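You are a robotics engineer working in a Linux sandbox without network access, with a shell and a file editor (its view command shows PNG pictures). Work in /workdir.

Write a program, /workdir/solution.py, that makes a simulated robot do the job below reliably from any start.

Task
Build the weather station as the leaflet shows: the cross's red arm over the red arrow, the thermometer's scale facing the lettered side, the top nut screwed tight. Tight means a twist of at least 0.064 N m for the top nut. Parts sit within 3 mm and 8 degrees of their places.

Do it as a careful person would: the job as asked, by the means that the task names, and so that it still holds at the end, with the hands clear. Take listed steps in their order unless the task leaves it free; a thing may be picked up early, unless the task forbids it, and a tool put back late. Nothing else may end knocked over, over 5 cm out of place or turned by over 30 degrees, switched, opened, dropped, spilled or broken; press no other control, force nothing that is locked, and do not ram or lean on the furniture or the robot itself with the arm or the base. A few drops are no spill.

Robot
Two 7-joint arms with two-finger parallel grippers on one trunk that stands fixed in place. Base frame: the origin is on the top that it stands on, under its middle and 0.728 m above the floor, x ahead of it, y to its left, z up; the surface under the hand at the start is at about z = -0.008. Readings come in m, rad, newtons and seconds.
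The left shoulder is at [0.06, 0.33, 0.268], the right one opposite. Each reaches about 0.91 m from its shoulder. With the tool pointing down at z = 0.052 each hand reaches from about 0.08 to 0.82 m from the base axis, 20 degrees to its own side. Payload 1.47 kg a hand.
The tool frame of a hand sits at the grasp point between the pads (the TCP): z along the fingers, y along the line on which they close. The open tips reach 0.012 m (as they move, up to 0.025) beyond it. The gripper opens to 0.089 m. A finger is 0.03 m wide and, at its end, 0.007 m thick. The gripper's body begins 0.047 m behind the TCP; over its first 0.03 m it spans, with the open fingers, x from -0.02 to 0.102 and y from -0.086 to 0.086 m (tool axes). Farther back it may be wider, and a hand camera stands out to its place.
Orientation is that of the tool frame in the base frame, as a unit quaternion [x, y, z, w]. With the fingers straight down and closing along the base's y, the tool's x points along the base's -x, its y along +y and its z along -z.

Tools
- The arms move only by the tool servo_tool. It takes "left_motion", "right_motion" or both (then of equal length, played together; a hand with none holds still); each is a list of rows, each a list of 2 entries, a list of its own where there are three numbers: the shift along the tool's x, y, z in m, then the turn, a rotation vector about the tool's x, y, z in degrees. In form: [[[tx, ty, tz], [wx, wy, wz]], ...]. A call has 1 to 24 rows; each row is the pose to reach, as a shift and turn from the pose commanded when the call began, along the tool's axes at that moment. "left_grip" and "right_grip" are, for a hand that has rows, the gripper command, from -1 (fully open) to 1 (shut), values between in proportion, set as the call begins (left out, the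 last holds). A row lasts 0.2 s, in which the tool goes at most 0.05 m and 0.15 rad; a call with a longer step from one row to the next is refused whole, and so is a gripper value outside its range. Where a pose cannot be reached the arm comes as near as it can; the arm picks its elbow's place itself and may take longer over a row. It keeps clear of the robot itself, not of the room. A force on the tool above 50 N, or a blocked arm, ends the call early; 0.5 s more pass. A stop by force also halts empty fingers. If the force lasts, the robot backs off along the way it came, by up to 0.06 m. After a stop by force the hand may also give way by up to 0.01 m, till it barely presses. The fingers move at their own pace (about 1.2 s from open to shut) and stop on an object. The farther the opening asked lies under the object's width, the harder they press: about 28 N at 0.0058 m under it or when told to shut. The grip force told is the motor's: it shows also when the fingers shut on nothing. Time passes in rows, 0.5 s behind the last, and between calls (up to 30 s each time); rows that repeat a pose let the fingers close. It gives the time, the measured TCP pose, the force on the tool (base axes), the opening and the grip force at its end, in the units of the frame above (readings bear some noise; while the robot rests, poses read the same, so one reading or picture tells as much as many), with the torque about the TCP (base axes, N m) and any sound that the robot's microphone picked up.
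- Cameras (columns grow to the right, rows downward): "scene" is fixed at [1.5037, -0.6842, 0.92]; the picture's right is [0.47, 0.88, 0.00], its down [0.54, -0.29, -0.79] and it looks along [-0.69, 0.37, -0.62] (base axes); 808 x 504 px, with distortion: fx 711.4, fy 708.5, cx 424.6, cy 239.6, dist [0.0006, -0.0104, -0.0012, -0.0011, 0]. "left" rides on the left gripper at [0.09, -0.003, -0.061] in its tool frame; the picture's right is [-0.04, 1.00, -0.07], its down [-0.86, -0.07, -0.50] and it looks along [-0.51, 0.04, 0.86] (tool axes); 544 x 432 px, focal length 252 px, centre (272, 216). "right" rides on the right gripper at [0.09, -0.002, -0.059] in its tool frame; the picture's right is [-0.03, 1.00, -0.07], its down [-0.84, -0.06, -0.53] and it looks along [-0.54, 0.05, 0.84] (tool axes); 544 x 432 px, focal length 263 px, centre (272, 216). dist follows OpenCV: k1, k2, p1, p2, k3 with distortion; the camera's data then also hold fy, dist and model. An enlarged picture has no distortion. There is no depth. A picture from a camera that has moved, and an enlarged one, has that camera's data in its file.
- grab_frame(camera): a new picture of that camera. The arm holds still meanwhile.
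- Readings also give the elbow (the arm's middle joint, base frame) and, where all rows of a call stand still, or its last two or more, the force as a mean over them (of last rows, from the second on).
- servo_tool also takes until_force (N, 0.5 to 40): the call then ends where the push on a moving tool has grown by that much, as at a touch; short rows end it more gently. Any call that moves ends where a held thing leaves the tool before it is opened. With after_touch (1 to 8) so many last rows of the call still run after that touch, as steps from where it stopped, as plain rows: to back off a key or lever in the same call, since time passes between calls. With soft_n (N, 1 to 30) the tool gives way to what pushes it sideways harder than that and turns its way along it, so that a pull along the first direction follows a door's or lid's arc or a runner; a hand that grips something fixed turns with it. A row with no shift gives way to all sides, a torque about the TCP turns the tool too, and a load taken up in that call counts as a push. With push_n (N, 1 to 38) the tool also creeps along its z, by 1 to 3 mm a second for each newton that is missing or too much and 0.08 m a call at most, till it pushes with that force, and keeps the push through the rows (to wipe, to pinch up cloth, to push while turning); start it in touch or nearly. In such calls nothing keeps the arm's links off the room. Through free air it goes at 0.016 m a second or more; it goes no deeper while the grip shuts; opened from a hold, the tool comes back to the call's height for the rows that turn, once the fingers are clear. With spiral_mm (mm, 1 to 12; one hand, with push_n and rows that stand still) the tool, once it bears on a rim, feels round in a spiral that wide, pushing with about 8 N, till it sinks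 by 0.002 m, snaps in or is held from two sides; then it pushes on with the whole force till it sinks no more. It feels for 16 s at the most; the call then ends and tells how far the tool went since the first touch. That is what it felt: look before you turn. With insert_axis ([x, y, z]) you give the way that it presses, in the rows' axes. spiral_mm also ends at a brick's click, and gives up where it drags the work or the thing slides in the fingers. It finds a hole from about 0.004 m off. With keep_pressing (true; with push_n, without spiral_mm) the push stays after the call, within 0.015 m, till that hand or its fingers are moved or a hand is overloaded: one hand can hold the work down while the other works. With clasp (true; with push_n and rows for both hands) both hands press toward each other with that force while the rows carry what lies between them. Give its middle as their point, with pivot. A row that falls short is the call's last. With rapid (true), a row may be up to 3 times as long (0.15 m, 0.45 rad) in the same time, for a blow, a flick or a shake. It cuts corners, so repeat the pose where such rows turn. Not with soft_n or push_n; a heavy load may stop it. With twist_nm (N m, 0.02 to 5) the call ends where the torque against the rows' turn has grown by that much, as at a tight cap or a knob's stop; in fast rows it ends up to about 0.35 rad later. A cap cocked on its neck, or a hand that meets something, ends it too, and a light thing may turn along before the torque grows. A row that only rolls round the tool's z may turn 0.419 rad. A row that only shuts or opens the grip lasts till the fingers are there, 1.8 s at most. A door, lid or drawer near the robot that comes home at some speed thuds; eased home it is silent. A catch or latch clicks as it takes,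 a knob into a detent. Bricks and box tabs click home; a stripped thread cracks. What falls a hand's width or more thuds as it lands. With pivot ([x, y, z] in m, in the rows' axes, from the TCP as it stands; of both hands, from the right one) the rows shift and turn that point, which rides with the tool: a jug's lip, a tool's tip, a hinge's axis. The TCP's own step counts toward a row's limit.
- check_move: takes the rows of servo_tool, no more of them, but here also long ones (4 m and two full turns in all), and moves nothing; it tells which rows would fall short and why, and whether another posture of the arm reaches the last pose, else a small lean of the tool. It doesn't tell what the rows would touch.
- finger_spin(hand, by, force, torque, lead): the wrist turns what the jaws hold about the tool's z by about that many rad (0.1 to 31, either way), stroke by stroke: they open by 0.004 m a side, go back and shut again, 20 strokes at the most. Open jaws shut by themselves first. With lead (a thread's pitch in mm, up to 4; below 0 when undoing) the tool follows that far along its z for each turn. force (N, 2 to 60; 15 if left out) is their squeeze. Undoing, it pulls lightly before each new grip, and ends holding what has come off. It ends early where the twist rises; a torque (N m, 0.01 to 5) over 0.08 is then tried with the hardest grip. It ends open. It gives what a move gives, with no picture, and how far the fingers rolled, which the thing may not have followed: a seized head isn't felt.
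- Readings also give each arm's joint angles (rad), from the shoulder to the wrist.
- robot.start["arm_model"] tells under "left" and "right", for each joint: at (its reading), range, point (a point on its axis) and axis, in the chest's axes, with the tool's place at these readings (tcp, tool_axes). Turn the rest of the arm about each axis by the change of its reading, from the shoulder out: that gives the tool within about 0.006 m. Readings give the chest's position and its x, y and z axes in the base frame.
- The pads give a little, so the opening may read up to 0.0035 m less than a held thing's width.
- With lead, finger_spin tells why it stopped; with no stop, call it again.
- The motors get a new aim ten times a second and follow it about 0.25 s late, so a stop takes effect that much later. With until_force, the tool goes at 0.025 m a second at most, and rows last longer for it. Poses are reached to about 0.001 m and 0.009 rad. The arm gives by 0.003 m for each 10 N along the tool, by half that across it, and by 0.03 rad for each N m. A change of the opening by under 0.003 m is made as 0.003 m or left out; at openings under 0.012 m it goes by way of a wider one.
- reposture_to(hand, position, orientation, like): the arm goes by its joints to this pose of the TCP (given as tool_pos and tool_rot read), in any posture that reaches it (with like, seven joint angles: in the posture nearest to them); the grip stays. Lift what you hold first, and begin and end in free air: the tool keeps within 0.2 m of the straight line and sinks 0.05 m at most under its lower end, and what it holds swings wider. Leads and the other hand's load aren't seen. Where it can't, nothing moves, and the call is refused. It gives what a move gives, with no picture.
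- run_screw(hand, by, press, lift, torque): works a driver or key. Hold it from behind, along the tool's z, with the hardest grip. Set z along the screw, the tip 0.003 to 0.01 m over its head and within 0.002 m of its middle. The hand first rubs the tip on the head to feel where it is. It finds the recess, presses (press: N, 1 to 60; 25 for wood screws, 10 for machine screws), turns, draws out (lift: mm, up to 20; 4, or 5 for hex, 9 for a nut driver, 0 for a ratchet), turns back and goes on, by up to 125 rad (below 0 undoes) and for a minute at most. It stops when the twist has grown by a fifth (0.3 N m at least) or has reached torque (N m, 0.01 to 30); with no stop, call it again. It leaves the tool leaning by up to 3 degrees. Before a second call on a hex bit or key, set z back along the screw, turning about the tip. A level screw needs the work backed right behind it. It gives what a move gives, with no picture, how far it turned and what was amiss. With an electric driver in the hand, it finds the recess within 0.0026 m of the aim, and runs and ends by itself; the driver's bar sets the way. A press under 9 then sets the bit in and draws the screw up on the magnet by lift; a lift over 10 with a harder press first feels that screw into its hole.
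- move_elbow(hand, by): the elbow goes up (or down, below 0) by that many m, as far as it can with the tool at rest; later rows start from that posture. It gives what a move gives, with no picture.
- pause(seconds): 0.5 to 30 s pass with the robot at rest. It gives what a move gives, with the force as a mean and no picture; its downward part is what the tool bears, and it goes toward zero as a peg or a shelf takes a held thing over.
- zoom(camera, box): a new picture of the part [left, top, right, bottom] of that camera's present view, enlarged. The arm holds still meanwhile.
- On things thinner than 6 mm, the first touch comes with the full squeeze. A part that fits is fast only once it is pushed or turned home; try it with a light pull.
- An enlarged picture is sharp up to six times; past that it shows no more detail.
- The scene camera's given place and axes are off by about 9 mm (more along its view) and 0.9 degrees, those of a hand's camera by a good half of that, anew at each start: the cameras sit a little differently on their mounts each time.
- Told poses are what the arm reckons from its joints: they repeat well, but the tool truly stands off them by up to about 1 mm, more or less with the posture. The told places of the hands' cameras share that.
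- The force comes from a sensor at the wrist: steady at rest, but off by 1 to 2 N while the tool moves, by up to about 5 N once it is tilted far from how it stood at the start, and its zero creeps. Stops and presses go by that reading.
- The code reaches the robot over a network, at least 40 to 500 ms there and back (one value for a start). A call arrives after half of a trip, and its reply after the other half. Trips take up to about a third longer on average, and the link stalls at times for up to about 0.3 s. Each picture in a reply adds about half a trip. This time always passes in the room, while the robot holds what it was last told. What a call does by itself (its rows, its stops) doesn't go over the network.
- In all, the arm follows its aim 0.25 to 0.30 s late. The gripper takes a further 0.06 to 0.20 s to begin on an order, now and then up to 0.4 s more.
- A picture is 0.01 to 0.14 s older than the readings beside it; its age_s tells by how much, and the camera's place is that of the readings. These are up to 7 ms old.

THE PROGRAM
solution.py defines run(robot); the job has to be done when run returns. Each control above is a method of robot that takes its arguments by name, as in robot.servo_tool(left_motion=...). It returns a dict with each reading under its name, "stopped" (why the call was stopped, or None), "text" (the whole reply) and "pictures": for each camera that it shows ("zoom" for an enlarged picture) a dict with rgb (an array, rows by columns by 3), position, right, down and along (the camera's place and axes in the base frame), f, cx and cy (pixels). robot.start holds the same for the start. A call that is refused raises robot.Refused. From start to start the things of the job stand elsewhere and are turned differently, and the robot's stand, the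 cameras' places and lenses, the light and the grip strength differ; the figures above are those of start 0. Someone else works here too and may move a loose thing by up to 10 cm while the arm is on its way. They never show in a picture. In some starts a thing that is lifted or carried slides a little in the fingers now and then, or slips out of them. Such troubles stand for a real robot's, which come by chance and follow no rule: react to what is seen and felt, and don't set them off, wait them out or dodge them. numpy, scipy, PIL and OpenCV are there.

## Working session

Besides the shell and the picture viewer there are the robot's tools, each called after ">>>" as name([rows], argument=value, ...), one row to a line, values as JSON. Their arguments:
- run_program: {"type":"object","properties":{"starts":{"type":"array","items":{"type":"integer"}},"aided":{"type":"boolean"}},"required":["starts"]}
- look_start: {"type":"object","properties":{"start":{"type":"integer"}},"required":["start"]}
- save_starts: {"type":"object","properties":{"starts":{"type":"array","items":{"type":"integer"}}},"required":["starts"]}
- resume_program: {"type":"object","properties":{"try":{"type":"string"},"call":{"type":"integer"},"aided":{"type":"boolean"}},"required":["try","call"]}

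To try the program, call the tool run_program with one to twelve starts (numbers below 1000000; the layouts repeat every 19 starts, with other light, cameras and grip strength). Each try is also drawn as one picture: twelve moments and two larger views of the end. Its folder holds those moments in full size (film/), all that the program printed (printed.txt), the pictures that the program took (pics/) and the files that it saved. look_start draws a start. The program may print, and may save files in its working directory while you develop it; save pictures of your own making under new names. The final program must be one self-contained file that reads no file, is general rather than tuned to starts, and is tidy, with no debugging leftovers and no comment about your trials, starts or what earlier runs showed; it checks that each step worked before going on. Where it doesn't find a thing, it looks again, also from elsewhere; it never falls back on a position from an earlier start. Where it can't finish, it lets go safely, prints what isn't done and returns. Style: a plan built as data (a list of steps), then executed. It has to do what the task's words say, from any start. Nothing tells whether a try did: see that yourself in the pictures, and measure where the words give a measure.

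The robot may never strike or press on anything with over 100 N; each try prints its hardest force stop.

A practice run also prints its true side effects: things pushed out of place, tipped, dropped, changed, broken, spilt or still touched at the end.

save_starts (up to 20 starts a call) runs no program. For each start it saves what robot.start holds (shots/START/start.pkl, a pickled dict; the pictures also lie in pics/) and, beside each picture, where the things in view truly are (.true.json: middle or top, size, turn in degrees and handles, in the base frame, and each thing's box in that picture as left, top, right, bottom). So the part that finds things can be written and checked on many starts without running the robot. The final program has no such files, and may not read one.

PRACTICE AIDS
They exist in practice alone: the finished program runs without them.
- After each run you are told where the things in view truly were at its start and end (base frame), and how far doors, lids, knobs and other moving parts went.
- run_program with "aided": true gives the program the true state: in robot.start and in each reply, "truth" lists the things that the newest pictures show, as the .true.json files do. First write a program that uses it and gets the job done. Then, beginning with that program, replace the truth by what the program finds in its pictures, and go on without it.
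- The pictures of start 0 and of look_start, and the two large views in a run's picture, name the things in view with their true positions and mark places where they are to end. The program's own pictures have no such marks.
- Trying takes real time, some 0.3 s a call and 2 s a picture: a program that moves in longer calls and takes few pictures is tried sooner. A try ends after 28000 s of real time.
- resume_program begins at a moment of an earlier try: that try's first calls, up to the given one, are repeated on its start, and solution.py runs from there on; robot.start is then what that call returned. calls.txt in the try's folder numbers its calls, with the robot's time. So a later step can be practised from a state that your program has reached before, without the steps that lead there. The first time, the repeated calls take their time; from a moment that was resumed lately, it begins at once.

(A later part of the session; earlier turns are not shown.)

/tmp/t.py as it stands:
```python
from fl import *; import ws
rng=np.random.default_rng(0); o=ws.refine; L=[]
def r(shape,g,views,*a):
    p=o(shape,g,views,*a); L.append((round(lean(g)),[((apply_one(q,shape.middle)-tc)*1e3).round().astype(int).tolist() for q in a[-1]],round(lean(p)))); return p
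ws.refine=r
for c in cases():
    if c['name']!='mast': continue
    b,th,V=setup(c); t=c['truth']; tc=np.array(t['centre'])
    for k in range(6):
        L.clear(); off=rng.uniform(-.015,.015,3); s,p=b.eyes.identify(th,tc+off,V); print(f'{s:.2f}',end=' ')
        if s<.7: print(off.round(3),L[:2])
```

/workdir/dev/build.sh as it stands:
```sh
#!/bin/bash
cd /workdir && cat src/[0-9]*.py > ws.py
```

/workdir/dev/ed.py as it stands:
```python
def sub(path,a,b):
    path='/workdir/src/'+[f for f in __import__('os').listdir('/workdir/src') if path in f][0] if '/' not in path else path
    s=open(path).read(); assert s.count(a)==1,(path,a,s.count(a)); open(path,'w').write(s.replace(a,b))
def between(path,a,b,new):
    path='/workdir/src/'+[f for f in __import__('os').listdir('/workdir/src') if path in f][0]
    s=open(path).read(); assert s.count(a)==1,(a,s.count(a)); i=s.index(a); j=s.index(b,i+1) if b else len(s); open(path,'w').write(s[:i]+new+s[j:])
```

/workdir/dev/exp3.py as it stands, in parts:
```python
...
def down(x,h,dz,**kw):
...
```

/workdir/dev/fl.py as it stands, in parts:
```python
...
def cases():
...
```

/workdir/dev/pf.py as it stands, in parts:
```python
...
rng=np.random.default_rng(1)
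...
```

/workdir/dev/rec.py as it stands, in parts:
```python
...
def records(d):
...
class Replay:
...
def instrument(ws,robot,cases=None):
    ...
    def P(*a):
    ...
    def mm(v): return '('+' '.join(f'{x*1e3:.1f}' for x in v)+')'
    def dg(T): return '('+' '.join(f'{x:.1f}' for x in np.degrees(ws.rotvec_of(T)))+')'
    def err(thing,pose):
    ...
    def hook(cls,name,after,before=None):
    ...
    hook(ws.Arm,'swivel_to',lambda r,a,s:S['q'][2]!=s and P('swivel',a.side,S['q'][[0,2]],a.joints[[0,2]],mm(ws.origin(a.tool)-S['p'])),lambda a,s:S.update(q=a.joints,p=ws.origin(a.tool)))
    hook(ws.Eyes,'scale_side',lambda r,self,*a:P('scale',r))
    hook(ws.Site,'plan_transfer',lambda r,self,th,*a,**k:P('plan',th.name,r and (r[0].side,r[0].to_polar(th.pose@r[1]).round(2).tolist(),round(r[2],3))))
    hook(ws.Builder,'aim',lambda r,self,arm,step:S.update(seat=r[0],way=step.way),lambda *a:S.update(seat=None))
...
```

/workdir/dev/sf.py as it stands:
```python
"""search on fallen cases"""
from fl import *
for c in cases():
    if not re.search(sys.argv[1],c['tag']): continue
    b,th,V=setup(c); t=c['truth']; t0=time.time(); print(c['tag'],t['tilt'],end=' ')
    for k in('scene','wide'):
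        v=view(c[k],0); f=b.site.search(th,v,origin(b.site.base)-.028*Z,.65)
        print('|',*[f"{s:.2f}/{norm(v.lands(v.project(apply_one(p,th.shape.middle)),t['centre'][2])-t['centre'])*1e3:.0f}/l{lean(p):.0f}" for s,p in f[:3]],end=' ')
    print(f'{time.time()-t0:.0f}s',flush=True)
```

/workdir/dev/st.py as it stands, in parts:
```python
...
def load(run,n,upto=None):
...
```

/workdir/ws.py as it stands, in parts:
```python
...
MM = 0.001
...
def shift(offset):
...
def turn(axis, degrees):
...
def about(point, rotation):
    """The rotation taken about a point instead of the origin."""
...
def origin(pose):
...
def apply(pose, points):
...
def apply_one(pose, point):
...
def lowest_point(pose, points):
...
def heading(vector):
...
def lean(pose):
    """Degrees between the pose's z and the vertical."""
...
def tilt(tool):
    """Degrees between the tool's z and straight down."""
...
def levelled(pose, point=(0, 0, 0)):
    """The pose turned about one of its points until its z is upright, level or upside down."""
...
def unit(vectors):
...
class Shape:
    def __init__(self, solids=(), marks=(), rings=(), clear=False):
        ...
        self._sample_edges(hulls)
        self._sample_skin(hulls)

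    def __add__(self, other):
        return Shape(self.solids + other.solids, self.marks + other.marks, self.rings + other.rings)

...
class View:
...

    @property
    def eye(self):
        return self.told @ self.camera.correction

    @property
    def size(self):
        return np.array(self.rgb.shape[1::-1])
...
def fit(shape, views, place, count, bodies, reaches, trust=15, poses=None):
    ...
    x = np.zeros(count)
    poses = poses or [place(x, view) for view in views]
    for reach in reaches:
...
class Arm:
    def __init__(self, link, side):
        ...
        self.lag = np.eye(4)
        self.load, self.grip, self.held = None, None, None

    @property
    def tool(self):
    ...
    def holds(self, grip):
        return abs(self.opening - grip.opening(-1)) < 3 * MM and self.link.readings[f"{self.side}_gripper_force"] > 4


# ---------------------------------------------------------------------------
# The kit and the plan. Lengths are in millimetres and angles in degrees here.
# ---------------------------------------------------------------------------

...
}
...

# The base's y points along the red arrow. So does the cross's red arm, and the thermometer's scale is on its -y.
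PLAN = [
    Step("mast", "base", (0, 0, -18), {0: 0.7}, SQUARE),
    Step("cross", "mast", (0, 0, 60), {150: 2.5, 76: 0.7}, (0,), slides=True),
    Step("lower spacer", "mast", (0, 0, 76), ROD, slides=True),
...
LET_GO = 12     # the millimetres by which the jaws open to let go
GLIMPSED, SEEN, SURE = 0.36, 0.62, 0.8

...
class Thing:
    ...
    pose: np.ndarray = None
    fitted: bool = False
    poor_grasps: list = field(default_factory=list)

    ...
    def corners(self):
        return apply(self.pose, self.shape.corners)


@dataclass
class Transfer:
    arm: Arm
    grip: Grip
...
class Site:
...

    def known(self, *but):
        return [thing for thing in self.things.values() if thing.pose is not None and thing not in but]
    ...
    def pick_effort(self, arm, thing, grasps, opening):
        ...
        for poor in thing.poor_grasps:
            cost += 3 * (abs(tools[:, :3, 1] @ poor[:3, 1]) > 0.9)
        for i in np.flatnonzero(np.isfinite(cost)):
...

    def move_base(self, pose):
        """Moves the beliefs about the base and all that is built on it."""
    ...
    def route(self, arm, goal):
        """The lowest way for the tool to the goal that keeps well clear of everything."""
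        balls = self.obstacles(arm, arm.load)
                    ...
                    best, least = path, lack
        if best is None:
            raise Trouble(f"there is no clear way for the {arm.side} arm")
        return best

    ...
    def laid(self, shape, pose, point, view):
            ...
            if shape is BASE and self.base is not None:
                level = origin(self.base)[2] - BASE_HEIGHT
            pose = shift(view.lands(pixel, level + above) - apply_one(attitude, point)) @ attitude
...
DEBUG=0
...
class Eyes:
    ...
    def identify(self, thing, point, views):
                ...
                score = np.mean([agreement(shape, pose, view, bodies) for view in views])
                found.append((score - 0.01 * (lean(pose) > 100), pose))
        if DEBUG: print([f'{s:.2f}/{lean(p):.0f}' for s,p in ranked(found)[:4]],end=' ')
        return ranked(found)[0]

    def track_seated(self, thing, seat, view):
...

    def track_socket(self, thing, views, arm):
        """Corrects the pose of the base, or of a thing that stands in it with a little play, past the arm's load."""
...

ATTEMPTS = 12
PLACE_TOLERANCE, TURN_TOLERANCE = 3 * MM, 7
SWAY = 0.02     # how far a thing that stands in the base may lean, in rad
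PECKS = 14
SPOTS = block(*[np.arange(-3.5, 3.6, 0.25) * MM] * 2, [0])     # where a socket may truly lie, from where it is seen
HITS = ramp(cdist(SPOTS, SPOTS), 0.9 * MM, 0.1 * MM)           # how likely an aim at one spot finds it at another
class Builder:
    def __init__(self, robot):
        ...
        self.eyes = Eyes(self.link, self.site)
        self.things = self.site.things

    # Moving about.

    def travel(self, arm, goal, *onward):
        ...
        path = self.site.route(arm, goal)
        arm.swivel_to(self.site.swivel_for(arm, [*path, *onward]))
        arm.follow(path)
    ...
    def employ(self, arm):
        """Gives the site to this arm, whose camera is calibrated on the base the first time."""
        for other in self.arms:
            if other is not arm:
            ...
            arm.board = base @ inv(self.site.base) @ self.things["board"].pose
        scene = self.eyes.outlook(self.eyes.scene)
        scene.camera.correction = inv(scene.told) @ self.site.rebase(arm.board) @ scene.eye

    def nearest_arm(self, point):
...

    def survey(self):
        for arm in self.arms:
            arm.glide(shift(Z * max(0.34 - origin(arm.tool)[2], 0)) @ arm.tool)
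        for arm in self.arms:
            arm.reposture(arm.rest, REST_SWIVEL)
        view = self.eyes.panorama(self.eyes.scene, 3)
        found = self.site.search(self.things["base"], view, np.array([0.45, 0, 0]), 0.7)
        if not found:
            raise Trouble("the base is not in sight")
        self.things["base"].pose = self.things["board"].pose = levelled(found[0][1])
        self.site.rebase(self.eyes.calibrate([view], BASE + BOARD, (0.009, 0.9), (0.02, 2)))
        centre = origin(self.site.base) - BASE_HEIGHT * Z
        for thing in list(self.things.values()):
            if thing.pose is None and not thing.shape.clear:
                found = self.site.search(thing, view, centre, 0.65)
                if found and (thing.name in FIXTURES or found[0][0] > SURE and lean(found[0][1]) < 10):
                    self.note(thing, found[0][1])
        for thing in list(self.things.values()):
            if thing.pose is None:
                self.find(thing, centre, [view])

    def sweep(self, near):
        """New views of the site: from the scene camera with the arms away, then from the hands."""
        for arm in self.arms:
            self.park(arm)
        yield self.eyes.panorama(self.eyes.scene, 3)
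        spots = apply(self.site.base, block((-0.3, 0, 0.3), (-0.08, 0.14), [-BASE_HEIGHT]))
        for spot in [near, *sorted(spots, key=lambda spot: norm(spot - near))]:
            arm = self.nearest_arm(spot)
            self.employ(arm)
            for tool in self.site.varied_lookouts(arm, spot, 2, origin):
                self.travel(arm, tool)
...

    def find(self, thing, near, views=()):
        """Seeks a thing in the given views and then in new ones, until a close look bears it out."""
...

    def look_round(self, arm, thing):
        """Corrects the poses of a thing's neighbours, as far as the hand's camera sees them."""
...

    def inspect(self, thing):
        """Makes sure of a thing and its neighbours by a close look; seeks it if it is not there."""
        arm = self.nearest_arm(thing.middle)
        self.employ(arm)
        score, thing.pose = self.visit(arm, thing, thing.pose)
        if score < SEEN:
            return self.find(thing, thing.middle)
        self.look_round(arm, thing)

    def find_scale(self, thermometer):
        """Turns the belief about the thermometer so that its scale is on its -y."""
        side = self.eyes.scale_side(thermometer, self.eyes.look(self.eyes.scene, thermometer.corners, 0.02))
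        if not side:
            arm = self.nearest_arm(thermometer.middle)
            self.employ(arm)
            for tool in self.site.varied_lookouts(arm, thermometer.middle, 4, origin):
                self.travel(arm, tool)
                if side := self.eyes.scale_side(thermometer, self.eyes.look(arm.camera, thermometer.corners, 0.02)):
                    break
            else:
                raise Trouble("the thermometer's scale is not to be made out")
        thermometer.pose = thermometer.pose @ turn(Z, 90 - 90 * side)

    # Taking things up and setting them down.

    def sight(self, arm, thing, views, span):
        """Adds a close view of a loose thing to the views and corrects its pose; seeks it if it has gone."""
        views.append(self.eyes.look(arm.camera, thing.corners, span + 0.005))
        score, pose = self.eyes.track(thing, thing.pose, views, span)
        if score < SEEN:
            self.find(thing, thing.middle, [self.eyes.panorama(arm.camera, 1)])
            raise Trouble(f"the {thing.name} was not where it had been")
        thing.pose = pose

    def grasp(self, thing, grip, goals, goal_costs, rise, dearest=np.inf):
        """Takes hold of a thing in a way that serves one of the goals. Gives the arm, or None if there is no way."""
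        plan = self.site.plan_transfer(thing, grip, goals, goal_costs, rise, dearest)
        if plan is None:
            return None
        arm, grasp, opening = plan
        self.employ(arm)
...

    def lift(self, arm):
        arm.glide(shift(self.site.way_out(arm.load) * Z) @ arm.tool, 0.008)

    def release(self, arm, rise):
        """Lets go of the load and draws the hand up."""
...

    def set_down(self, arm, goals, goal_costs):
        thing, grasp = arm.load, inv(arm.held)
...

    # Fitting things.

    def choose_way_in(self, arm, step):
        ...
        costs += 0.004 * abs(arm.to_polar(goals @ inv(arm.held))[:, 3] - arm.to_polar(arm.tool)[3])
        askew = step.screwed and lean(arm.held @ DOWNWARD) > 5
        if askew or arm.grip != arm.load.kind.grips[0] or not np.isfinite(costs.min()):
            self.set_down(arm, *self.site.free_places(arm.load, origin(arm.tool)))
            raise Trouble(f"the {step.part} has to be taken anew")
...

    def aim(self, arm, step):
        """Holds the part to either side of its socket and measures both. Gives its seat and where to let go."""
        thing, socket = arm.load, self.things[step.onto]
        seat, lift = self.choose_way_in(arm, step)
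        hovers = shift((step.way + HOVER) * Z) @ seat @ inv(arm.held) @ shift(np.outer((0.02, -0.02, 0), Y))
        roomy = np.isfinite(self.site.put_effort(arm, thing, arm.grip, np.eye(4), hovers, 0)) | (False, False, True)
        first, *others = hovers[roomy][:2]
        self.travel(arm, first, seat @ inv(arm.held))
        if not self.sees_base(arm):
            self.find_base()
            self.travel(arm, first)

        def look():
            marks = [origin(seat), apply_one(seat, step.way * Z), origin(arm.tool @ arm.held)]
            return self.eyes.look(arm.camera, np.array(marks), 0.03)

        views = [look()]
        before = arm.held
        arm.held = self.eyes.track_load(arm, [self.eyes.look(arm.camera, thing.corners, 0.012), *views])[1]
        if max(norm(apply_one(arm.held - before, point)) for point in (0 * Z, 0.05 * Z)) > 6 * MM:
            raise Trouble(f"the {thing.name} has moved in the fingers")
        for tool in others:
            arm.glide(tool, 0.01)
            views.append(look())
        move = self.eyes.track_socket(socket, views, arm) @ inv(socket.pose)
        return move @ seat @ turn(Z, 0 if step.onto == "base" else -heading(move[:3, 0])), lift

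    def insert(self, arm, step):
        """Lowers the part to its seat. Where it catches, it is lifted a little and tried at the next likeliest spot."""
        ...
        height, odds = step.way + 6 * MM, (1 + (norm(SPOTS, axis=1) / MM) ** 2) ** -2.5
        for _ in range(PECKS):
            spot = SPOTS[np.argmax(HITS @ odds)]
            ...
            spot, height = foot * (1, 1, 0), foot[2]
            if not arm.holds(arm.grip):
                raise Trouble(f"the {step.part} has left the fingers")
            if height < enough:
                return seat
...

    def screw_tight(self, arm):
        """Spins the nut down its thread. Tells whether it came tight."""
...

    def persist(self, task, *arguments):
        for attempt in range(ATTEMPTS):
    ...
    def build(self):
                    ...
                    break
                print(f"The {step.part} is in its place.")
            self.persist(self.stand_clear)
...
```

```bash
cd /workdir && cat > /tmp/e.py <<'EOF'
from ed import *
sub('30_vis','poses = poses or [place(x, view) for view in views]','poses = [place(x, view) for view in views] if poses is None else poses')
EOF
dev/py /tmp/e.py; bash dev/build.sh; (dev/py /tmp/t.py > /tmp/a.txt 2>&1 &) ; ls runs/020_start97 | tr '\n' ' '; cat > /tmp/t2.py <<'EOF'
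import rec,glob,numpy as np
W=lambda a,p=90:(a+p/2)%p-p/2
for d in sorted(glob.glob('/workdir/runs/0[12][890]_*')):
    if '010_' in d: continue
    R=rec.records(d); T={}; row=[]; spun=0
    for nm,k,r in R:
        if isinstance(r,str): continue
        if nm=='finger_spin':
            if not spun: row.append(dict(T)); z0=zl[k['hand']]
            spun=1; z1=r[k['hand']+'_tool_pos'][2]
        for t in r.get('truth',[]): T[t['name']]=t
        zl={h:r[h+'_tool_pos'][2] for h in('left','right')} if 'left_tool_pos' in r else zl
    row.append(T)
    if spun: print(d[-12:],*[f"base {t['weather station base']['yaw']} mast {W(t['mast']['yaw']-t['weather station base']['yaw']):.0f} cross {W(t['direction cross']['yaw']-t['weather station base']['yaw']):.0f} |" for t in row],f"dz {(z1-z0)*1e3:.1f} nut {(T['top nut']['centre'][2]-T['mast']['centre'][2])*1e3:.0f} tilt {T['mast']['tilt']}")
EOF
dev/py /tmp/t2.py; cat /tmp/a.txt
```

```text
__pycache__ calls.txt film film.png out.txt pics printed.txt rec_000.pkl rec_001.pkl rec_002.pkl rec_003.pkl rec_004.pkl solution.py state_0027.pkl state_0066.pkl state_0099.pkl state_0129.pkl state_0162.pkl state_0188.pkl state_0215.pkl state_0240.pkl state_0264.pkl state_0291.pkl ws_used.py s/018_start0 base 9.0 mast 0 cross 0 | base 9.0 mast -2 cross -2 | dz -7.6 nut 74 tilt 0
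/018_start12 base 92.0 mast 2 cross 3 | base 92.0 mast -3 cross -2 | dz -6.3 nut 74 tilt 0
s/018_start4 base 142.0 mast 0 cross 0 | base 142.0 mast -2 cross -1 | dz -8.4 nut 74 tilt 0
s/018_start9 base 89.0 mast 0 cross 0 | base 89.0 mast -2 cross 2 | dz -6.1 nut 74 tilt 0
/019_start10 base 100.0 mast 0 cross 0 | base 100.0 mast -4 cross -2 | dz -7.5 nut 74 tilt 0
/019_start14 base 95.0 mast 0 cross 0 | base 94.0 mast -3 cross -3 | dz -8.6 nut 74 tilt 0
/019_start18 base 90.0 mast 0 cross 1 | base 90.0 mast -3 cross -2 | dz -7.0 nut 74 tilt 0
s/019_start4 base 142.0 mast -1 cross -1 | base 142.0 mast -1 cross -2 | dz -7.1 nut 74 tilt 0
020_start100 base 82.0 mast 0 cross 0 | base 82.0 mast -2 cross -1 | dz -6.5 nut 74 tilt 0
020_start101 base 76.0 mast 0 cross 0 | base 76.0 mast -4 cross -4 | dz -9.1 nut 74 tilt 0
020_start102 base 84.0 mast 0 cross 0 | base 82.0 mast -2 cross -3 | dz -6.1 nut 74 tilt 0
020_start103 base 85.0 mast 0 cross 0 | base 83.0 mast -3 cross -4 | dz -5.5 nut 74 tilt 0
020_start108 base 93.0 mast 0 cross 0 | base 93.0 mast -4 cross -3 | dz -5.8 nut 74 tilt 0
020_start110 base 76.0 mast 0 cross 0 | base 76.0 mast -4 cross -5 | dz -8.4 nut 74 tilt 0
020_start112 base 92.0 mast 1 cross 0 | base 92.0 mast -4 cross -4 | dz -8.8 nut 74 tilt 0
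020_start113 base 90.0 mast -1 cross 0 | base 90.0 mast 0 cross 1 | dz -5.2 nut 74 tilt 0
/020_start97 base 77.0 mast 0 cross 0 | base 77.0 mast -2 cross -1 | dz -6.6 nut 74 tilt 0
/020_start98 base 80.0 mast 0 cross 0 | base 80.0 mast -3 cross -3 | dz -7.5 nut 74 tilt 0
/020_start99 base 142.0 mast -1 cross -1 | base 140.0 mast -3 cross -3 | dz -7.4 nut 74 tilt 0
```

```bash
cd /workdir && cat /tmp/a.txt; echo; for n in base leaflet; do grep -h "search $n scene" runs/0{18,19,20}*/out.txt | sed "s/.*\['\([0-9.]*\).*/\1/" | sort | tr '\n' ' ' | cut -c1-200; echo; done; for k in track seated load; do for n in mast cross "lower spacer" vane rotor nut tube funnel thermometer; do echo -n "$k $n: "; grep -h "\] $k $n " runs/0{18,19,20}*/out.txt | sed "s/.*$n \([0-9.-]*\).*/\1/" | sort | awk '{a[NR]=$1} END{print a[1],a[2],a[3],a[int(NR*.1)+1],a[int(NR/2)]}'; done; done
```

```text
0.82 0.84 0.87 0.87 0.87 0.88 0.89 0.90 0.91 0.91 0.93 0.94 0.96 0.97 0.97 0.97 0.97 0.97 0.98 0.98 [  13 t13 c2] search base scene [] [ 312 t732 c41] search base scene [] [ 331 t751 c44] search base 

0.82 0.90 0.91 0.91 0.92 0.92 0.92 0.93 0.94 0.95 0.95 0.95 0.96 0.96 0.96 0.96 0.96 0.97 0.97 0.97 

track mast:     0.86
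track cross: 0.25 0.69 0.84 0.88 0.95
track lower spacer: 0.53 0.61 0.61 0.74 0.94
track vane: 0.00 0.00 0.76 0.90 0.93
track rotor: 0.87 0.90 0.90 0.90 0.97
track nut: 0.84 0.86 0.92 0.94 0.96
track tube: 0.07 0.67 0.70 0.76 0.83
track funnel: 0.60 0.63 0.77 0.83 0.96
track thermometer:     0.85
seated mast: 0.84 0.84 0.85 0.85 0.90
seated cross: 0.83 0.83 0.85 0.85 0.95
seated lower spacer: 0.72 0.79 0.80 0.80 0.92
seated vane: 0.78 0.79 0.89 0.89 0.91
seated rotor: 0.94 0.95 0.95 0.95 0.96
seated nut: 0.78 0.95 0.95 0.95 0.96
seated tube: 0.83 0.87 0.88 0.87 0.90
seated funnel: 0.88 0.93 0.97 0.93 0.98
seated thermometer: 0.79 0.82 0.85 0.82 0.90
load mast: 0.75 0.75 0.77 0.77 0.82
load cross: 0.76 0.77 0.77 0.77 0.90
load lower spacer: 0.82 0.82 0.91 0.91 0.94
load vane: 0.51 0.83 0.84 0.84 0.89
load rotor: 0.91 0.93 0.93 0.93 0.94
load nut: 0.64 0.70 0.76 0.76 0.91
load tube: 0.76 0.81 0.82 0.81 0.88
load funnel: 0.53 0.83 0.87 0.87 0.94
load thermometer: 0.87 0.90 0.91 0.90 0.93
```

```bash
cd /workdir && cat > /tmp/e.py <<'EOF'
from ed import *
# --- site
sub('60_site','''    fitted: bool = False
''','''    lost_at: np.ndarray = None
    fitted: bool = False
''')
sub('60_site','''        return apply(self.pose, self.shape.corners)

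''','''        return apply(self.pose, self.shape.corners)

    def lose(self):
        self.lost_at, self.pose = self.middle, None

''')
sub('60_site','''    def move_base(''','''    def in_place(self, step):
        """Whether the step's part is believed to sit as it should."""
        thing, seat = self.things[step.part], self.ways_in(step)[0][0]
        off = thing.middle - apply_one(seat, thing.shape.middle) if thing.shape.middle[2] > 0.02 \\
            else origin(thing.pose) - origin(seat)
        sway = SWAY * (thing.middle - origin(self.base))[2]
        turned = abs(heading((inv(seat) @ thing.pose)[:3, 0])) if len(step.turns) == 1 else 0
        return (max(norm(off[:2]) - sway, abs(off[2])) < PLACE_TOLERANCE
                and max(lean(thing.pose), turned) < TURN_TOLERANCE)

    def move_base(''')
sub('60_site','''        off = thing.middle - apply_one(seat, thing.shape.middle) if thing.shape.middle[2] > 0.02 \\
            else origin(thing.pose) - origin(seat)
''','''        off = apply_one(thing.pose - seat, thing.shape.middle * Z)
''')
sub('60_site','GLIMPSED, SEEN','''PLACE_TOLERANCE, TURN_TOLERANCE = 3 * MM, 7
SWAY = 0.02     # how far a thing that stands in the base may lean, in rad
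GLIMPSED, SEEN''')
sub('80_b','''PLACE_TOLERANCE, TURN_TOLERANCE = 3 * MM, 7
SWAY = 0.02     # how far a thing that stands in the base may lean, in rad
''','')
sub('80_b','ATTEMPTS = 12','ATTEMPTS = 18')
sub('80_b','np.arange(-3.5, 3.6, 0.25)','np.arange(-4.5, 4.6, 0.25)')
sub('50_plan','{150: 2.5, 76: 0.7}, (0,)','{150: 2.5, 76: 0.7}, (1.5,)')
sub('50_plan','''is on its -y.
''','''is on its -y.
# The cross is set a trifle against the way in which the nut will drag it.
''')
sub('40_arm','''        self.load, self.grip, self.held = None, None, None
''','''        self.load, self.grip, self.held = None, None, None
        self.offers = 0     # how often the load has been offered to its socket with this hold
''')
# --- eyes
sub('70_eyes','''                found.append((score - 0.01 * (lean(pose) > 100), pose))
        if DEBUG: print([f'{s:.2f}/{lean(p):.0f}' for s,p in ranked(found)[:4]],end=' ')
        return ranked(found)[0]
''','''                points = apply(pose, shape.cloud)
                afloat = abs((points[:, 2] - self.site.ground(points, -3 * MM)).min())
                found.append((score - 0.015 * (lean(pose) > 100) - 0.05 * ramp(afloat, 2 * MM, 9 * MM), score, pose))
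        if DEBUG: print([f'{s:.2f}/{lean(p):.0f}' for s,_,p in ranked(found)[:4]],end=' ')
        return ranked(found)[0][1:]
''')
between('70_eyes','    def track_socket(',None,'''    def track_base(self, view):
        """Follows the base and what is built on it, which can slide a little on the board. Gives the agreement."""
        base, bodies = self.site.base, self.site.bodies(self.site.things["base"])
        pose = lock_on(BASE, base @ turn(Z, np.arange(-4, 5)), view, bodies, 0.03, 2 * MM)[1]
        pose = refine(BASE, pose, [view], bodies, (0.005, 0.005, 0, 0, 0, 2), FINE[:3])
        score = agreement(BASE, pose, view, bodies)
        if score > SEEN and norm(apply(pose - base, BASE.corners), axis=1).max() > 2 * MM:
            self.site.move_base(pose)
        return score

    def track_socket(self, thing, views, arm):
        """Corrects the pose of the base, or of a thing that stands in it with a little play, past the arm's load."""
        play = 0.1 if thing.name == "base" else 1
        spread = (0.001, 0.001, 0.0004, play, play, 3 * play * (thing.kind.period > 0))
        views = [replace(view, limbs=[*view.limbs, (arm.load.shape, view.told @ inv(arm.mount) @ arm.held)])
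                 for view in views]
        bodies, pose = self.site.bodies(thing, arm.load), thing.pose
        if arm.offers > 1:
            pose = lock_on(thing.shape, [pose], views[0], bodies, 0.008, 0.5 * MM)[1]
        return refine(thing.shape, pose, views, bodies, spread, (5 * MM, *FINE), pose)

    def read_scale(self, thermometer, view):
        """Turns the belief about the upright thermometer so that its scale is on its -y, with the bulb near its foot.
        Gives the side that the view shows: "scale", "back" or None."""
        pose = thermometer.pose
        facing = unit(apply_one(inv(pose), origin(view.eye)) - THERMOMETER.middle)[1]
        face = block(range(-8, 9), [4 * np.sign(facing)], range(21, 76)) * MM
        face = face[view.shows(apply(pose, face), self.site.bodies(thermometer))]
        if abs(facing) < 0.25 or len(face) < 500:
            return None
        u, v = np.round(view.project(apply(pose, face))).astype(int).T
        tinted = np.maximum(view.likeness("orange"), view.likeness("red"))[v, u]
        if 0.28 < tinted.mean() < 0.6:
            return None
        side = "scale" if tinted.mean() < 0.5 else "back"
        if (side == "scale") == (facing > 0):
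            pose = pose @ turn(Z, 180)
        bulb, top = (tinted[abs(face[:, 2] - z * MM) < 5 * MM] for z in (25.5, 64.5))
        if side == "scale" and len(bulb) >= len(top) > 100 and top.mean() > bulb.mean() + 0.12:
            pose = pose @ about(THERMOMETER.middle, turn(Y, 180))
        thermometer.pose = pose
        return side


''')
# --- builder
between('80_b','    def survey(','    def sweep(','''    def survey(self):
        """Lifts the arms out of the way and finds the base, the leaflet and all parts."""
        if self.site.base is None:
            for arm in self.arms:
                arm.glide(shift(Z * max(0.34 - origin(arm.tool)[2], 0)) @ arm.tool)
            for arm in self.arms:
                arm.reposture(arm.rest, REST_SWIVEL)
            self.first_view = self.find_site()
        for thing in list(self.things.values()):
            if thing.pose is None:
                self.find(thing, views=[self.first_view])

    def find_site(self):
        """Finds the base, and all that is plain to see round it. Gives the view that showed them."""
        for camera in (self.eyes.scene, *[arm.camera for arm in self.arms]):
            view = self.eyes.panorama(camera, 3)
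            found = self.site.search(self.things["base"], view, np.array([0.45, 0, 0]), 0.7)
            if found and found[0][0] > SEEN:
                break
        else:
            raise Trouble("the base is not in sight")
        self.things["base"].pose = self.things["board"].pose = levelled(found[0][1])
        self.site.rebase(self.eyes.calibrate([view], BASE + BOARD, (0.009, 0.9), (0.02, 2)))
        for thing in list(self.things.values()):
            if thing.pose is None and not thing.shape.clear:
                for score, pose in self.site.search(thing, view, self.site.centre, 0.65)[:1]:
                    if score > (SEEN if thing.name in FIXTURES else SURE) and lean(pose) < 10:
                        self.note(thing, pose)
        return view

''')
sub('60_site','''    def known(self''','''    @property
    def centre(self):
        """The point of the board under the middle of the base."""
        return origin(self.base) - BASE_HEIGHT * Z

    def known(self''')
sub('60_site','level = origin(self.base)[2] - BASE_HEIGHT','level = self.centre[2]')
between('80_b','    def find(self','    def look_round(','''    def likely_points(self, thing, views):
        """Where the thing's middle may be, going by the given views and then by new ones."""
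        near = self.site.centre if thing.lost_at is None else np.append(thing.lost_at[:2], self.site.centre[2])
        for view in itertools.chain(views, self.sweep(near)):
            found = ranked((score - 0.3 * max(norm(origin(pose) - near), 0.1), inv(view.eye) @ pose)
                           for score, pose in self.site.search(thing, view, self.site.centre, 0.65))
            for _, relative in found[:3]:
                yield apply_one(view.eye @ relative, thing.shape.middle)

    def find(self, thing, hints=(), views=()):
        """Seeks a thing at the hinted points and then in pictures, until a look from all sides bears it out."""
        board, tried, found = self.things["board"], [], []
        for point in itertools.chain(hints, self.likely_points(thing, views)):
            if all(norm(point - other) > 0.015 for other in tried):
                tried.append(point)
                score, pose = self.examine(thing, point)
                found.append((score, inv(board.pose) @ pose))
                if ranked(found)[0][0] > thing.shape.typical - 0.02 * len(found) or len(found) == 12:
                    break
        if not found or ranked(found)[0][0] < SEEN:
            raise Trouble(f"the {thing.name} is nowhere to be seen")
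        self.note(thing, board.pose @ ranked(found)[0][1])

    def close_views(self, thing, point, count):
        """New views of a point from several sides."""
        arm = self.nearest_arm(point)
        point = apply_one(self.employ(arm), point)
        for tool in self.site.varied_lookouts(arm, point, count, origin):
            self.travel(arm, tool)
            yield point, self.eyes.look(arm.camera, point[None], thing.shape.radius + 0.03)

    def examine(self, thing, point):
        points, views = zip(*self.close_views(thing, point, 3))
        return self.eyes.identify(thing, points[0], views)

''')
sub('80_b','''        scene = self.eyes.outlook(self.eyes.scene)
        scene.camera.correction = inv(scene.told) @ self.site.rebase(arm.board) @ scene.eye
''','''        scene, move = self.eyes.outlook(self.eyes.scene), self.site.rebase(arm.board)
        scene.camera.correction = inv(scene.told) @ move @ scene.eye
        return move
''')
sub('80_b','''whose camera is calibrated on the base the first time."""''','''whose camera is calibrated on the base the first time.
        All beliefs move to where this arm reckons them. Gives that move."""''')
sub('20_sh','''        self._sample_skin(hulls)

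''','''        self._sample_skin(hulls)
        self.typical = 0.87 if any(self.colour) else 0.79   # the agreement that a fair picture of it reaches

''')
between('80_b','    def inspect(self','    def lift(','''    def inspect(self, thing):
        """Makes sure of a thing and its neighbours by a close look."""
        arm = self.nearest_arm(thing.middle)
        self.employ(arm)
        self.travel(arm, self.site.best_lookout(arm, thing))
        self.sight(arm, thing, [], 0.025)
        self.look_round(arm, thing)

    def sight(self, arm, thing, views, span):
        """Adds a close view of a loose thing to the views and corrects its pose."""
        views.append(self.eyes.look(arm.camera, thing.corners, span + 0.005))
        score, pose = self.eyes.track(thing, thing.pose, views, span)
        if score < SEEN:
            thing.lose()
            raise Trouble(f"the {thing.name} was not where it had been")
        thing.pose = pose

    def find_scale(self, thermometer):
        """Makes out which way round the upright thermometer stands."""
        sides = [self.eyes.read_scale(thermometer, self.eyes.look(self.eyes.scene, thermometer.corners, 0.02))]
        views = self.close_views(thermometer, thermometer.middle, 4)
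        while "scale" not in sides and len(sides) <= 4:
            sides.append(self.eyes.read_scale(thermometer, next(views)[1]))
        if not any(sides):
            thermometer.lose()
            raise Trouble("the thermometer's scale is not to be made out")

    # Taking things up and setting them down.

    def grasp(self, thing, transfer):
        """Takes hold of a thing as planned, looking at it twice on the way."""
        arm, grip, grasp, opening = transfer.arm, transfer.grip, transfer.grasp, transfer.opening
        self.employ(arm)
        arm.set_opening(opening)
        self.travel(arm, thing.pose @ grasp @ shift(-STANDOFF * Z), thing.pose @ grasp)
        self.look_round(arm, thing)
        thing.poor_grasps.append(thing.pose @ grasp)
        views = []
        for span, back in ((0.02, 0.035), (0.004, 0.012)):
            self.sight(arm, thing, views, span)
            if not np.isfinite(self.site.pick_effort(arm, thing, grasp[None], opening)[0]):
                raise Trouble(f"the {thing.name} has to be taken another way")
            arm.approach(thing.pose @ grasp @ shift(-max(back, (grip.depth + 12) * MM) * Z))
        arm.approach(thing.pose @ grasp)
        arm.set_opening(grip.opening(-grip.squeeze))
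        if not arm.holds(grip):
            arm.set_opening(opening)
            thing.lose()
            raise Trouble(f"the jaws did not close on the {thing.name}")
        thing.poor_grasps.pop()
        arm.load, arm.grip, arm.held, arm.offers = thing, grip, inv(grasp), 0

''')
sub('60_site','cost += 3 * (abs(tools[:, :3, 1] @ poor[:3, 1]) > 0.9)','cost += 3 * (abs(tools[:, :3, 1] @ poor[:3, 1]) > 0.9) * (norm(origin(tools - poor), axis=1) < 0.03)')
between('80_b','    def set_down(','    # Fitting things.','''    def set_down(self, arm):
        """Leaves the load on a free place. Unless it is left at rest, it has to be looked at anew."""
        thing = arm.load
        for tool in self.site.ways_down(arm):
            if self.site.route(arm, shift(0.05 * Z) @ tool) is not None:
                break
        else:
            raise Trouble(f"there is nowhere to set the {thing.name} down")
        self.travel(arm, shift(0.05 * Z) @ tool, tool)
        if thing.kind.holder and lean(goal := tool @ arm.held) < 1:
            self.weigh_up(arm, [])
            tool = goal @ inv(arm.held)
            arm.glide(shift(0.04 * Z) @ tool, 0.01)
        arm.feel(shift(-5 * MM * Z) @ tool, 3)
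        self.release(arm, 0.05)
        if abs(wrap(lean(thing.pose), 90)) > 8 or lowest_point(thing.pose, thing.shape.corners) > self.site.centre[2] + 3 * MM \\
                or lean(thing.pose) > 8 and not thing.kind.holder:
            thing.lose()

    def locate(self, step):
        """Makes sure that it is known where and how the step's part lies."""
        thing = self.things[step.part]
        if thing.pose is None:
            hints = [thing.lost_at, apply_one(self.site.ways_in(step)[0][0], thing.shape.middle * Z)]
            if norm((hints[0] - hints[1])[:2]) > 0.03:
                hints = hints[:int(hints[0][2] - self.site.centre[2] < thing.shape.radius)]
            self.find(thing, hints)
        if thing.name == "thermometer" and abs(thing.pose[2, 2]) > 0.9:
            self.find_scale(thing)

    def fetch(self, step):
        """Gets hold of the step's part with a hand that can fit it, by way of other places if need be."""
        thing = self.things[step.part]
        for attempt in range(6):
            if transfer := self.site.plan_fitting(step):
                self.grasp(thing, transfer)
                return transfer.arm
            if attempt == 0:
                self.inspect(thing)
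            elif transfer := self.site.plan_relay(thing):
                self.grasp(thing, transfer)
                self.lift(transfer.arm)
                self.set_down(transfer.arm)
                self.locate(step)
            else:
                break
        raise Trouble(f"no arm can bring the {thing.name} to its place")

''')
sub('80_b','''        if abs(wrap(lean(thing.pose), 90)) > 8 or lowest_point(thing.pose, thing.shape.corners) > self.site.centre[2] + 3 * MM \\
                or lean(thing.pose) > 8 and not thing.kind.holder:
''','''        if lean(thing.pose) > 8 and thing.name != "thermometer":
''')
sub('80_b','Unless it is left at rest, it has to be looked at anew.','What may tip or roll from there has to be sought anew.')
sub('60_site','''        if best is None:
            raise Trouble(f"there is no clear way for the {arm.side} arm")
''','')
sub('60_site','that keeps well clear of everything."""','that keeps well clear of everything, or None."""')
sub('80_b','''        arm.swivel_to(self.site.swivel_for''','''        if path is None:
            raise Trouble(f"there is no clear way for the {arm.side} arm")
        arm.swivel_to(self.site.swivel_for''')
between('80_b','        askew = step.screwed','    def aim(','''        askew = step.screwed and tilt(arm.held) > 5
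        if askew or arm.grip.spare or arm.offers > 3 or not np.isfinite(costs.min()):
            self.set_down(arm)
            raise Trouble(f"the {step.part} has to be taken anew")
        return seats[costs.argmin()], lifts[costs.argmin()]

    def weigh_up(self, arm, views):
        """Measures how the upright load sits in the fingers."""
        before = arm.held
        arm.held = self.eyes.track_load(arm, [self.eyes.look(arm.camera, arm.load.corners, 0.012), *views])[1]
        if norm(apply(arm.held - before, [0 * Z, 0.05 * Z]), axis=1).max() > 6 * MM:
            raise Trouble(f"the {arm.load.name} has moved in the fingers")

    def find_base(self):
        base = self.things["base"]
        for view in self.sweep(origin(base.pose)):
            for score, pose in self.site.search(base, view, self.site.centre, 0.2)[:1]:
                if score > SEEN:
                    return self.site.move_base(levelled(pose))
        raise Trouble("the base is not in sight")

''')
between('80_b','    def aim(','    def insert(','''    def aim(self, arm, step):
        """Holds the part to either side of its socket and measures both. Gives its seat and where to let go."""
        thing, socket = arm.load, self.things[step.onto]
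        arm.offers += 1
        seat, lift = self.choose_way_in(arm, step)
        believed = socket.pose
        hovers = shift((step.way + HOVER) * Z) @ seat @ inv(arm.held) @ shift(np.outer((0.02, -0.02, 0), Y))
        roomy = np.isfinite(self.site.put_effort(arm, thing, arm.grip, np.eye(4), hovers, 0)) | (False, False, True)
        first, *others = hovers[roomy][:2]
        self.travel(arm, first, seat @ inv(arm.held))
        if self.eyes.track_base(self.eyes.look(arm.camera, self.things["base"].corners, 0.04)) < SEEN and arm.offers == 1:
            self.find_base()
            raise Trouble("the base had to be sought")

        def look():
            marks = [origin(seat), apply_one(seat, step.way * Z), origin(arm.tool @ arm.held)]
            return self.eyes.look(arm.camera, np.array(marks), 0.03)

        views = [look()]
        self.weigh_up(arm, views)
        for tool in others:
            arm.glide(tool, 0.01)
            views.append(look())
        move = self.eyes.track_socket(socket, views, arm) @ inv(believed)
        return move @ seat @ turn(Z, 0 if step.onto == "base" else -heading(move[:3, 0])), lift

''')
between('80_b','    def screw_tight(','    def persist(','''    def screw_tight(self, arm, seat):
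        """Spins the nut down its thread until it is tight. A nut that sticks high up is backed off."""
        for _ in range(5):
            stopped = self.link.call("finger_spin", hand=arm.side, by=25, torque=NUT_TORQUE, lead=THREAD_PITCH)["stopped"]
            if stopped:
                break
        if origin(inv(seat) @ arm.tool @ arm.held)[2] > 4 * MM:
            self.link.call("finger_spin", hand=arm.side, by=-25, lead=-THREAD_PITCH)
            raise Trouble("the nut did not run down its thread")
        if "torque asked for" not in (stopped or ""):
            raise Trouble("the nut did not come tight")

    def check(self, arm, step, seat):
        """Looks whether the part sits where it should."""
        thing = self.things[step.part]
        view = self.eyes.look(arm.camera, apply(seat, thing.shape.corners), 0.025)
        score, thing.pose = self.eyes.track_seated(thing, seat, view)
        if score < SEEN or not self.site.in_place(step):
            thing.lose()
            raise Trouble(f"the {thing.name} does not seem to sit in its place")
        self.locate(step)
        if not self.site.in_place(step):
            raise Trouble(f"the {thing.name} is the wrong way round")

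    def carry_out(self, step):
        thing = self.things[step.part]
        arm, seat = next((arm for arm in self.arms if arm.load), None), None
        if arm is None:
            self.locate(step)
            if self.site.in_place(step) and not step.screwed:
                return
            arm = self.fetch(step)
            seat = self.site.ways_in(step)[0][0]
            if not step.screwed or norm(origin(seat) - origin(thing.pose)) > step.way + 2 * MM:
                seat = None
                self.lift(arm)
        if seat is None:
            seat = self.insert(arm, step)
        if step.screwed:
            self.screw_tight(arm, seat)
        self.release(arm, (apply_one(seat, (step.way + HOVER) * Z) - origin(arm.tool @ arm.held))[2])
        self.check(arm, step, seat)

    def recover(self):
        """Notes what the hands have lost in a trouble, and draws them clear."""
        for arm in self.arms:
            if arm.load and not arm.holds(arm.grip):
                self.release(arm, 0).lose()
            rise = min(origin(self.site.base)[2] + 0.2 - origin(arm.tool)[2], 0.13) if self.site.base is not None else 0
            if rise > 0.01:
                arm.servo(arm.line(shift(rise * Z) @ arm.tool, 0.01))

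''')
sub('80_b','''                self.release(arm, 0).lose()
''','''                self.let_go(arm).lose()
''')
between('80_b','    def release(','    def set_down(','''    def let_go(self, arm):
        thing, arm.load = arm.load, None
        thing.pose = arm.tool @ arm.held
        arm.set_opening(arm.grip.opening(LET_GO))
        return thing

    def release(self, arm, rise):
        self.let_go(arm)
        arm.glide(shift(rise * Z) @ arm.tool, 0.012)

''')
sub('80_b','self.set_down(arm, *self.site.free_places(arm.load, origin(arm.tool)))','self.set_down(arm)')
sub('80_b','''                print(f"The {step.part} is in its place.")''','''                self.things[step.part].fitted = True
                print(f"The {step.part} is in its place.")''')
sub('80_b','''        self.things = self.site.things
''','''        self.things = self.site.things
        self.first_view = None
''')
# --- dev
R='/workdir/dev/rec.py'
sub(R,"hook(ws.Eyes,'scale_side',lambda r,self,*a:P('scale',r))","""hook(ws.Eyes,'read_scale',lambda r,self,th,v:P('scale',v.camera.name,r,err(th,th.pose)))
    hook(ws.Eyes,'identify',lambda r,self,th,p,v:P('identify',th.name,f'{r[0]:.2f}',mm(p),mm(ws.apply_one(r[1],th.shape.middle)-p),f'l{ws.lean(r[1]):.0f}',err(th,r[1])))
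    hook(ws.Eyes,'track_base',lambda r,self,v:P('base',f'{r:.2f}',mm(ws.origin(self.site.base-S['base'])),dg(self.site.base@inv(S['base'])),err(self.site.things['base'],self.site.base)),lambda self,v:S.update(base=self.site.base))
    hook(ws.Builder,'let_go',lambda r,self,a:P('letgo',r.name,f'l{ws.lean(r.pose):.0f} t{ws.tilt(a.tool):.0f}',err(r,r.pose)))""")
sub(R,"r and (r[0].side,r[0].to_polar(th.pose@r[1]).round(2).tolist(),round(r[2],3))","r and (r.arm.side,th.kind.grips.index(r.grip),r.arm.to_polar(th.pose@r.grasp).round(2).tolist(),round(r.opening,3),f't{ws.tilt(r.grasp):.0f} c{r.cost:.0f}')")
EOF
dev/py /tmp/e.py; bash dev/build.sh; cat /tmp/a.txt; python -m pyflakes ws.py 2>&1 | head
```

```text
0.85 0.85 0.85 0.86 0.85 0.86 0.86 0.86 0.86 0.86 0.86 0.86 0.84 0.84 0.84 0.84 0.84 0.84 
python3.13: No module named pyflakes
```

```bash
cd /workdir && cat > /tmp/e.py <<'EOF'
from ed import *
sub('80_b','''        if lean(thing.pose) > 8 and thing.name != "thermometer":
''','''        if arm.offers > OFFERS or lean(thing.pose) > 8 and thing.name != "thermometer":
''')
sub('80_b','arm.offers > 3 or not','arm.offers > OFFERS or not')
sub('80_b','ATTEMPTS = 18\n','ATTEMPTS = 18   # at one step\nOFFERS = 3      # of a part to its socket with one hold\n')
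sub('80_b','What may tip or roll from there has to be sought anew.','What may tip or roll, or would not fit, has to be looked at anew.')
sub('80_b','''        before = arm.held
''','''        arm.check_load()
        before = arm.held
''')
sub('80_b','''            if not arm.holds(arm.grip):
                raise Trouble(f"the {step.part} has left the fingers")
''','''            arm.check_load()
''')
sub('80_b','for _ in range(PECKS):','for _ in range(PECKS * arm.offers):')
sub('40_arm','''self.link.readings[f"{self.side}_gripper_force"] > 4
''','''self.link.readings[f"{self.side}_gripper_force"] > 4

    def check_load(self):
        if not self.holds(self.grip):
            raise Trouble(f"the {self.load.name} has left the fingers")
''')
EOF
dev/py /tmp/e.py; bash dev/build.sh
cat > dev/exp7.py <<'EOF'
"""practice: put parts into awkward poses first, then let the program recover.  todo: {part: 'drop' | [leans...]}"""
import sys; sys.path.insert(0,'/workdir/dev')
import rec, numpy as np, os
from dataclasses import replace
def make(todo,only=None):
  def patch(ws,S):
    if only: ws.PLAN[:]=[s for s in ws.PLAN if s.part in only]
    ws.ATTEMPTS=8
    o=ws.Builder.persist; Z=ws.Z
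    def spoil(b,st):
        th=b.things[st.part]; how=todo[st.part]; rng=np.random.default_rng(int(abs(th.pose[0,3])*1e6))
        if how=='drop':
            t=b.site.plan_relay(th); b.grasp(th,t); arm=t.arm; b.lift(arm)
            for k in range(20):
                p=ws.apply_one(b.site.base,(rng.choice([-1,1])*rng.uniform(.1,.25),rng.uniform(-.06,.06),rng.uniform(.13,.2)+.08*(st.part=='mast')))
                pol=arm.to_polar(ws.shift(p)@ws.DOWNWARD); pol[3]=rng.uniform(-60,60); pol[4:]=rng.choice([-1,1])*rng.uniform(20,45),rng.uniform(-25,10)
                if arm.postures(arm.from_polar(pol)[None])[1][0]>1 and b.site.route(arm,arm.from_polar(pol)) is not None and b.site.room(arm,arm.from_polar(pol)[None],.088,b.site.obstacles(arm,th))[1][0]>.035: break
            b.travel(arm,arm.from_polar(pol)); b.let_go(arm).lose(); b.link.call('pause',seconds=2)
        else:
            for L in how:
                b.locate(st); kind=th.kind; th.kind=replace(kind,leans=(L,))
                try:
                    t=b.site.plan_relay(th)
                    if not t:
                        b.site.daring=1; t=b.site.plan_relay(th)
                    if not t: print('CANNOT SPOIL',L); break
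                    b.grasp(th,t); b.lift(t.arm); pr=b.site.plan_relay; b.site.plan_relay=lambda th:ws.Transfer(0,0,0,0,rng.uniform(0,9))
                    try: b.set_down(t.arm)
                    finally: del b.site.plan_relay
                finally: th.kind=kind
                if th.pose is not None: th.lose()
    def persist(b,task,*a):
        if a and a[0].part in todo:
            try: b.site.daring=0; spoil(b,a[0])
            except ws.Trouble as e: print('SPOIL FAILED',e); b.recover()
            print('SPOILT',a[0].part)
        return o(b,task,*a)
    ws.Builder.persist=persist
  return patch
def start(): return int(os.getcwd().split('start')[-1])
EOF
cat > solution.py <<'EOF'
import sys; sys.path.insert(0,'/workdir/dev')
import rec, exp7
def run(robot):
    B=['tube','funnel','thermometer']; A=['mast','cross','lower spacer','vane','upper spacer','rotor','nut']
    only=A if abs(robot.start['left_tool_pos'][0]*1e4)%2<1 else B
    try: only=A if exp7.start()%2 else B
    except Exception: pass
    rec.run(robot,patch=exp7.make({p:'drop' for p in only},only))
EOF
```

```text
(no output)
```

>>> run_program(starts=[2,3], aided=true)

```text
start 2: the program ran to its end; ended at 822 s after 389 calls; force stops 0; side effects: none; picture: runs/023_start2/film.png
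truly, at the start (base frame, m): mast middle [0.358, -0.297, 0.083], turned 160.0 degrees; direction cross middle [0.289, -0.435, 0.011], turned 100.0 degrees; spacer middle [0.531, -0.262, 0.011], turned -31.0 degrees; wind vane middle [0.488, -0.44, 0.016], turned 58.0 degrees; spacer middle [0.543, 0.25, 0.011], turned 99.0 degrees; wind cup rotor middle [0.721, 0.235, 0.017], turned 117.0 degrees; rain tube middle [0.535, 0.056, 0.041], turned 53.0 degrees; rain funnel middle [0.591, 0.316, 0.01], turned 123.0 degrees; thermometer middle [0.449, 0.087, 0.052], turned -103.0 degrees; top nut middle [0.475, 0.256, 0.011], turned -8.0 degrees; leaflet middle [0.207, -0.025, 0.127], turned 68.0 degrees; weather station base middle [0.492, -0.124, 0.017], turned 77.0 degrees; grey work board middle [0.511, -0.128, 0.009], turned 77.0 degrees; orange t-shirt middle [0.421, 0.501, 0.005], its own corners (two of the hem, then the upper outer ends) [[0.419, 0.614, 0.008], [0.492, 0.596, 0.002], [0.492, 0.515, 0.004], [0.366, 0.544, 0.005]], the middle of its top edge [0.442, 0.61, 0.004], 28% lying open
truly, at the end (base frame, m): mast middle [0.358, -0.297, 0.083], turned 160.0 degrees; direction cross middle [0.289, -0.435, 0.011], turned 100.0 degrees; spacer middle [0.531, -0.262, 0.011], turned -31.0 degrees; wind vane middle [0.488, -0.44, 0.016], turned 58.0 degrees; spacer middle [0.543, 0.25, 0.011], turned 99.0 degrees; wind cup rotor middle [0.721, 0.235, 0.017], turned 117.0 degrees; rain tube middle [0.468, -0.226, 0.051], turned 180.0 degrees; rain funnel middle [0.467, -0.227, 0.094], turned 153.0 degrees; thermometer middle [0.516, -0.022, 0.058], turned 77.0 degrees; top nut middle [0.475, 0.256, 0.011], turned -8.0 degrees; orange t-shirt middle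 [0.421, 0.501, 0.005], its own corners (two of the hem, then the upper outer ends) [[0.419, 0.614, 0.008], [0.492, 0.596, 0.002], [0.492, 0.515, 0.004], [0.366, 0.544, 0.005]], the middle of its top edge [0.442, 0.61, 0.004], 28% lying open
3 placed; 4 troubles; The weather station is built.

start 3: the program ran to its end; ended at 637 s after 236 calls; force stops 0; side effects: none; picture: runs/023_start3/film.png
truly, at the start (base frame, m): mast middle [0.371, -0.204, 0.086], turned 178.0 degrees; direction cross middle [0.312, -0.372, 0.015], turned -133.0 degrees; spacer middle [0.402, -0.161, 0.015], turned 122.0 degrees; wind vane middle [0.549, -0.426, 0.02], turned -34.0 degrees; spacer middle [0.338, 0.25, 0.006], turned 129.0 degrees; wind cup rotor middle [0.685, 0.348, 0.02], turned -18.0 degrees; rain tube middle [0.438, 0.121, 0.044], turned -79.0 degrees; rain funnel middle [0.618, 0.182, 0.022], turned -42.0 degrees; thermometer middle [0.438, 0.185, 0.056], turned -100.0 degrees; top nut middle [0.571, 0.414, 0.006], turned -115.0 degrees; leaflet middle [0.197, -0.021, 0.13], turned 88.0 degrees; weather station base middle [0.494, -0.022, 0.021], turned 80.0 degrees; grey work board middle [0.513, -0.025, 0.012], turned 80.0 degrees
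truly, at the end (base frame, m): mast middle [0.383, -0.284, 0.017], turned -63.0 degrees; direction cross middle [0.312, -0.372, 0.015], turned -133.0 degrees; spacer middle [0.402, -0.161, 0.015], turned 122.0 degrees; wind vane middle [0.549, -0.426, 0.02], turned -34.0 degrees; spacer middle [0.338, 0.25, 0.006], turned 129.0 degrees; wind cup rotor middle [0.685, 0.348, 0.02], turned -18.0 degrees; rain tube middle [0.438, 0.121, 0.044], turned -79.0 degrees; rain funnel middle [0.618, 0.182, 0.022], turned -42.0 degrees; thermometer middle [0.438, 0.185, 0.056], turned -100.0 degrees; top nut middle [0.571, 0.414, 0.006], turned -115.0 degrees; orange t-shirt middle [0.385, 0.597, 0.008], its own corners (two of the hem, then the upper outer ends) [[0.376, 0.71, 0.011], [0.45, 0.696, 0.005], [0.455, 0.615, 0.007], [0.327, 0.636, 0.008]], the middle of its top edge [0.399, 0.707, 0.007], 28% lying open
0 placed; 8 troubles; Not fitted: mast, cross, lower spacer, vane, upper spacer, rotor, nut.
```

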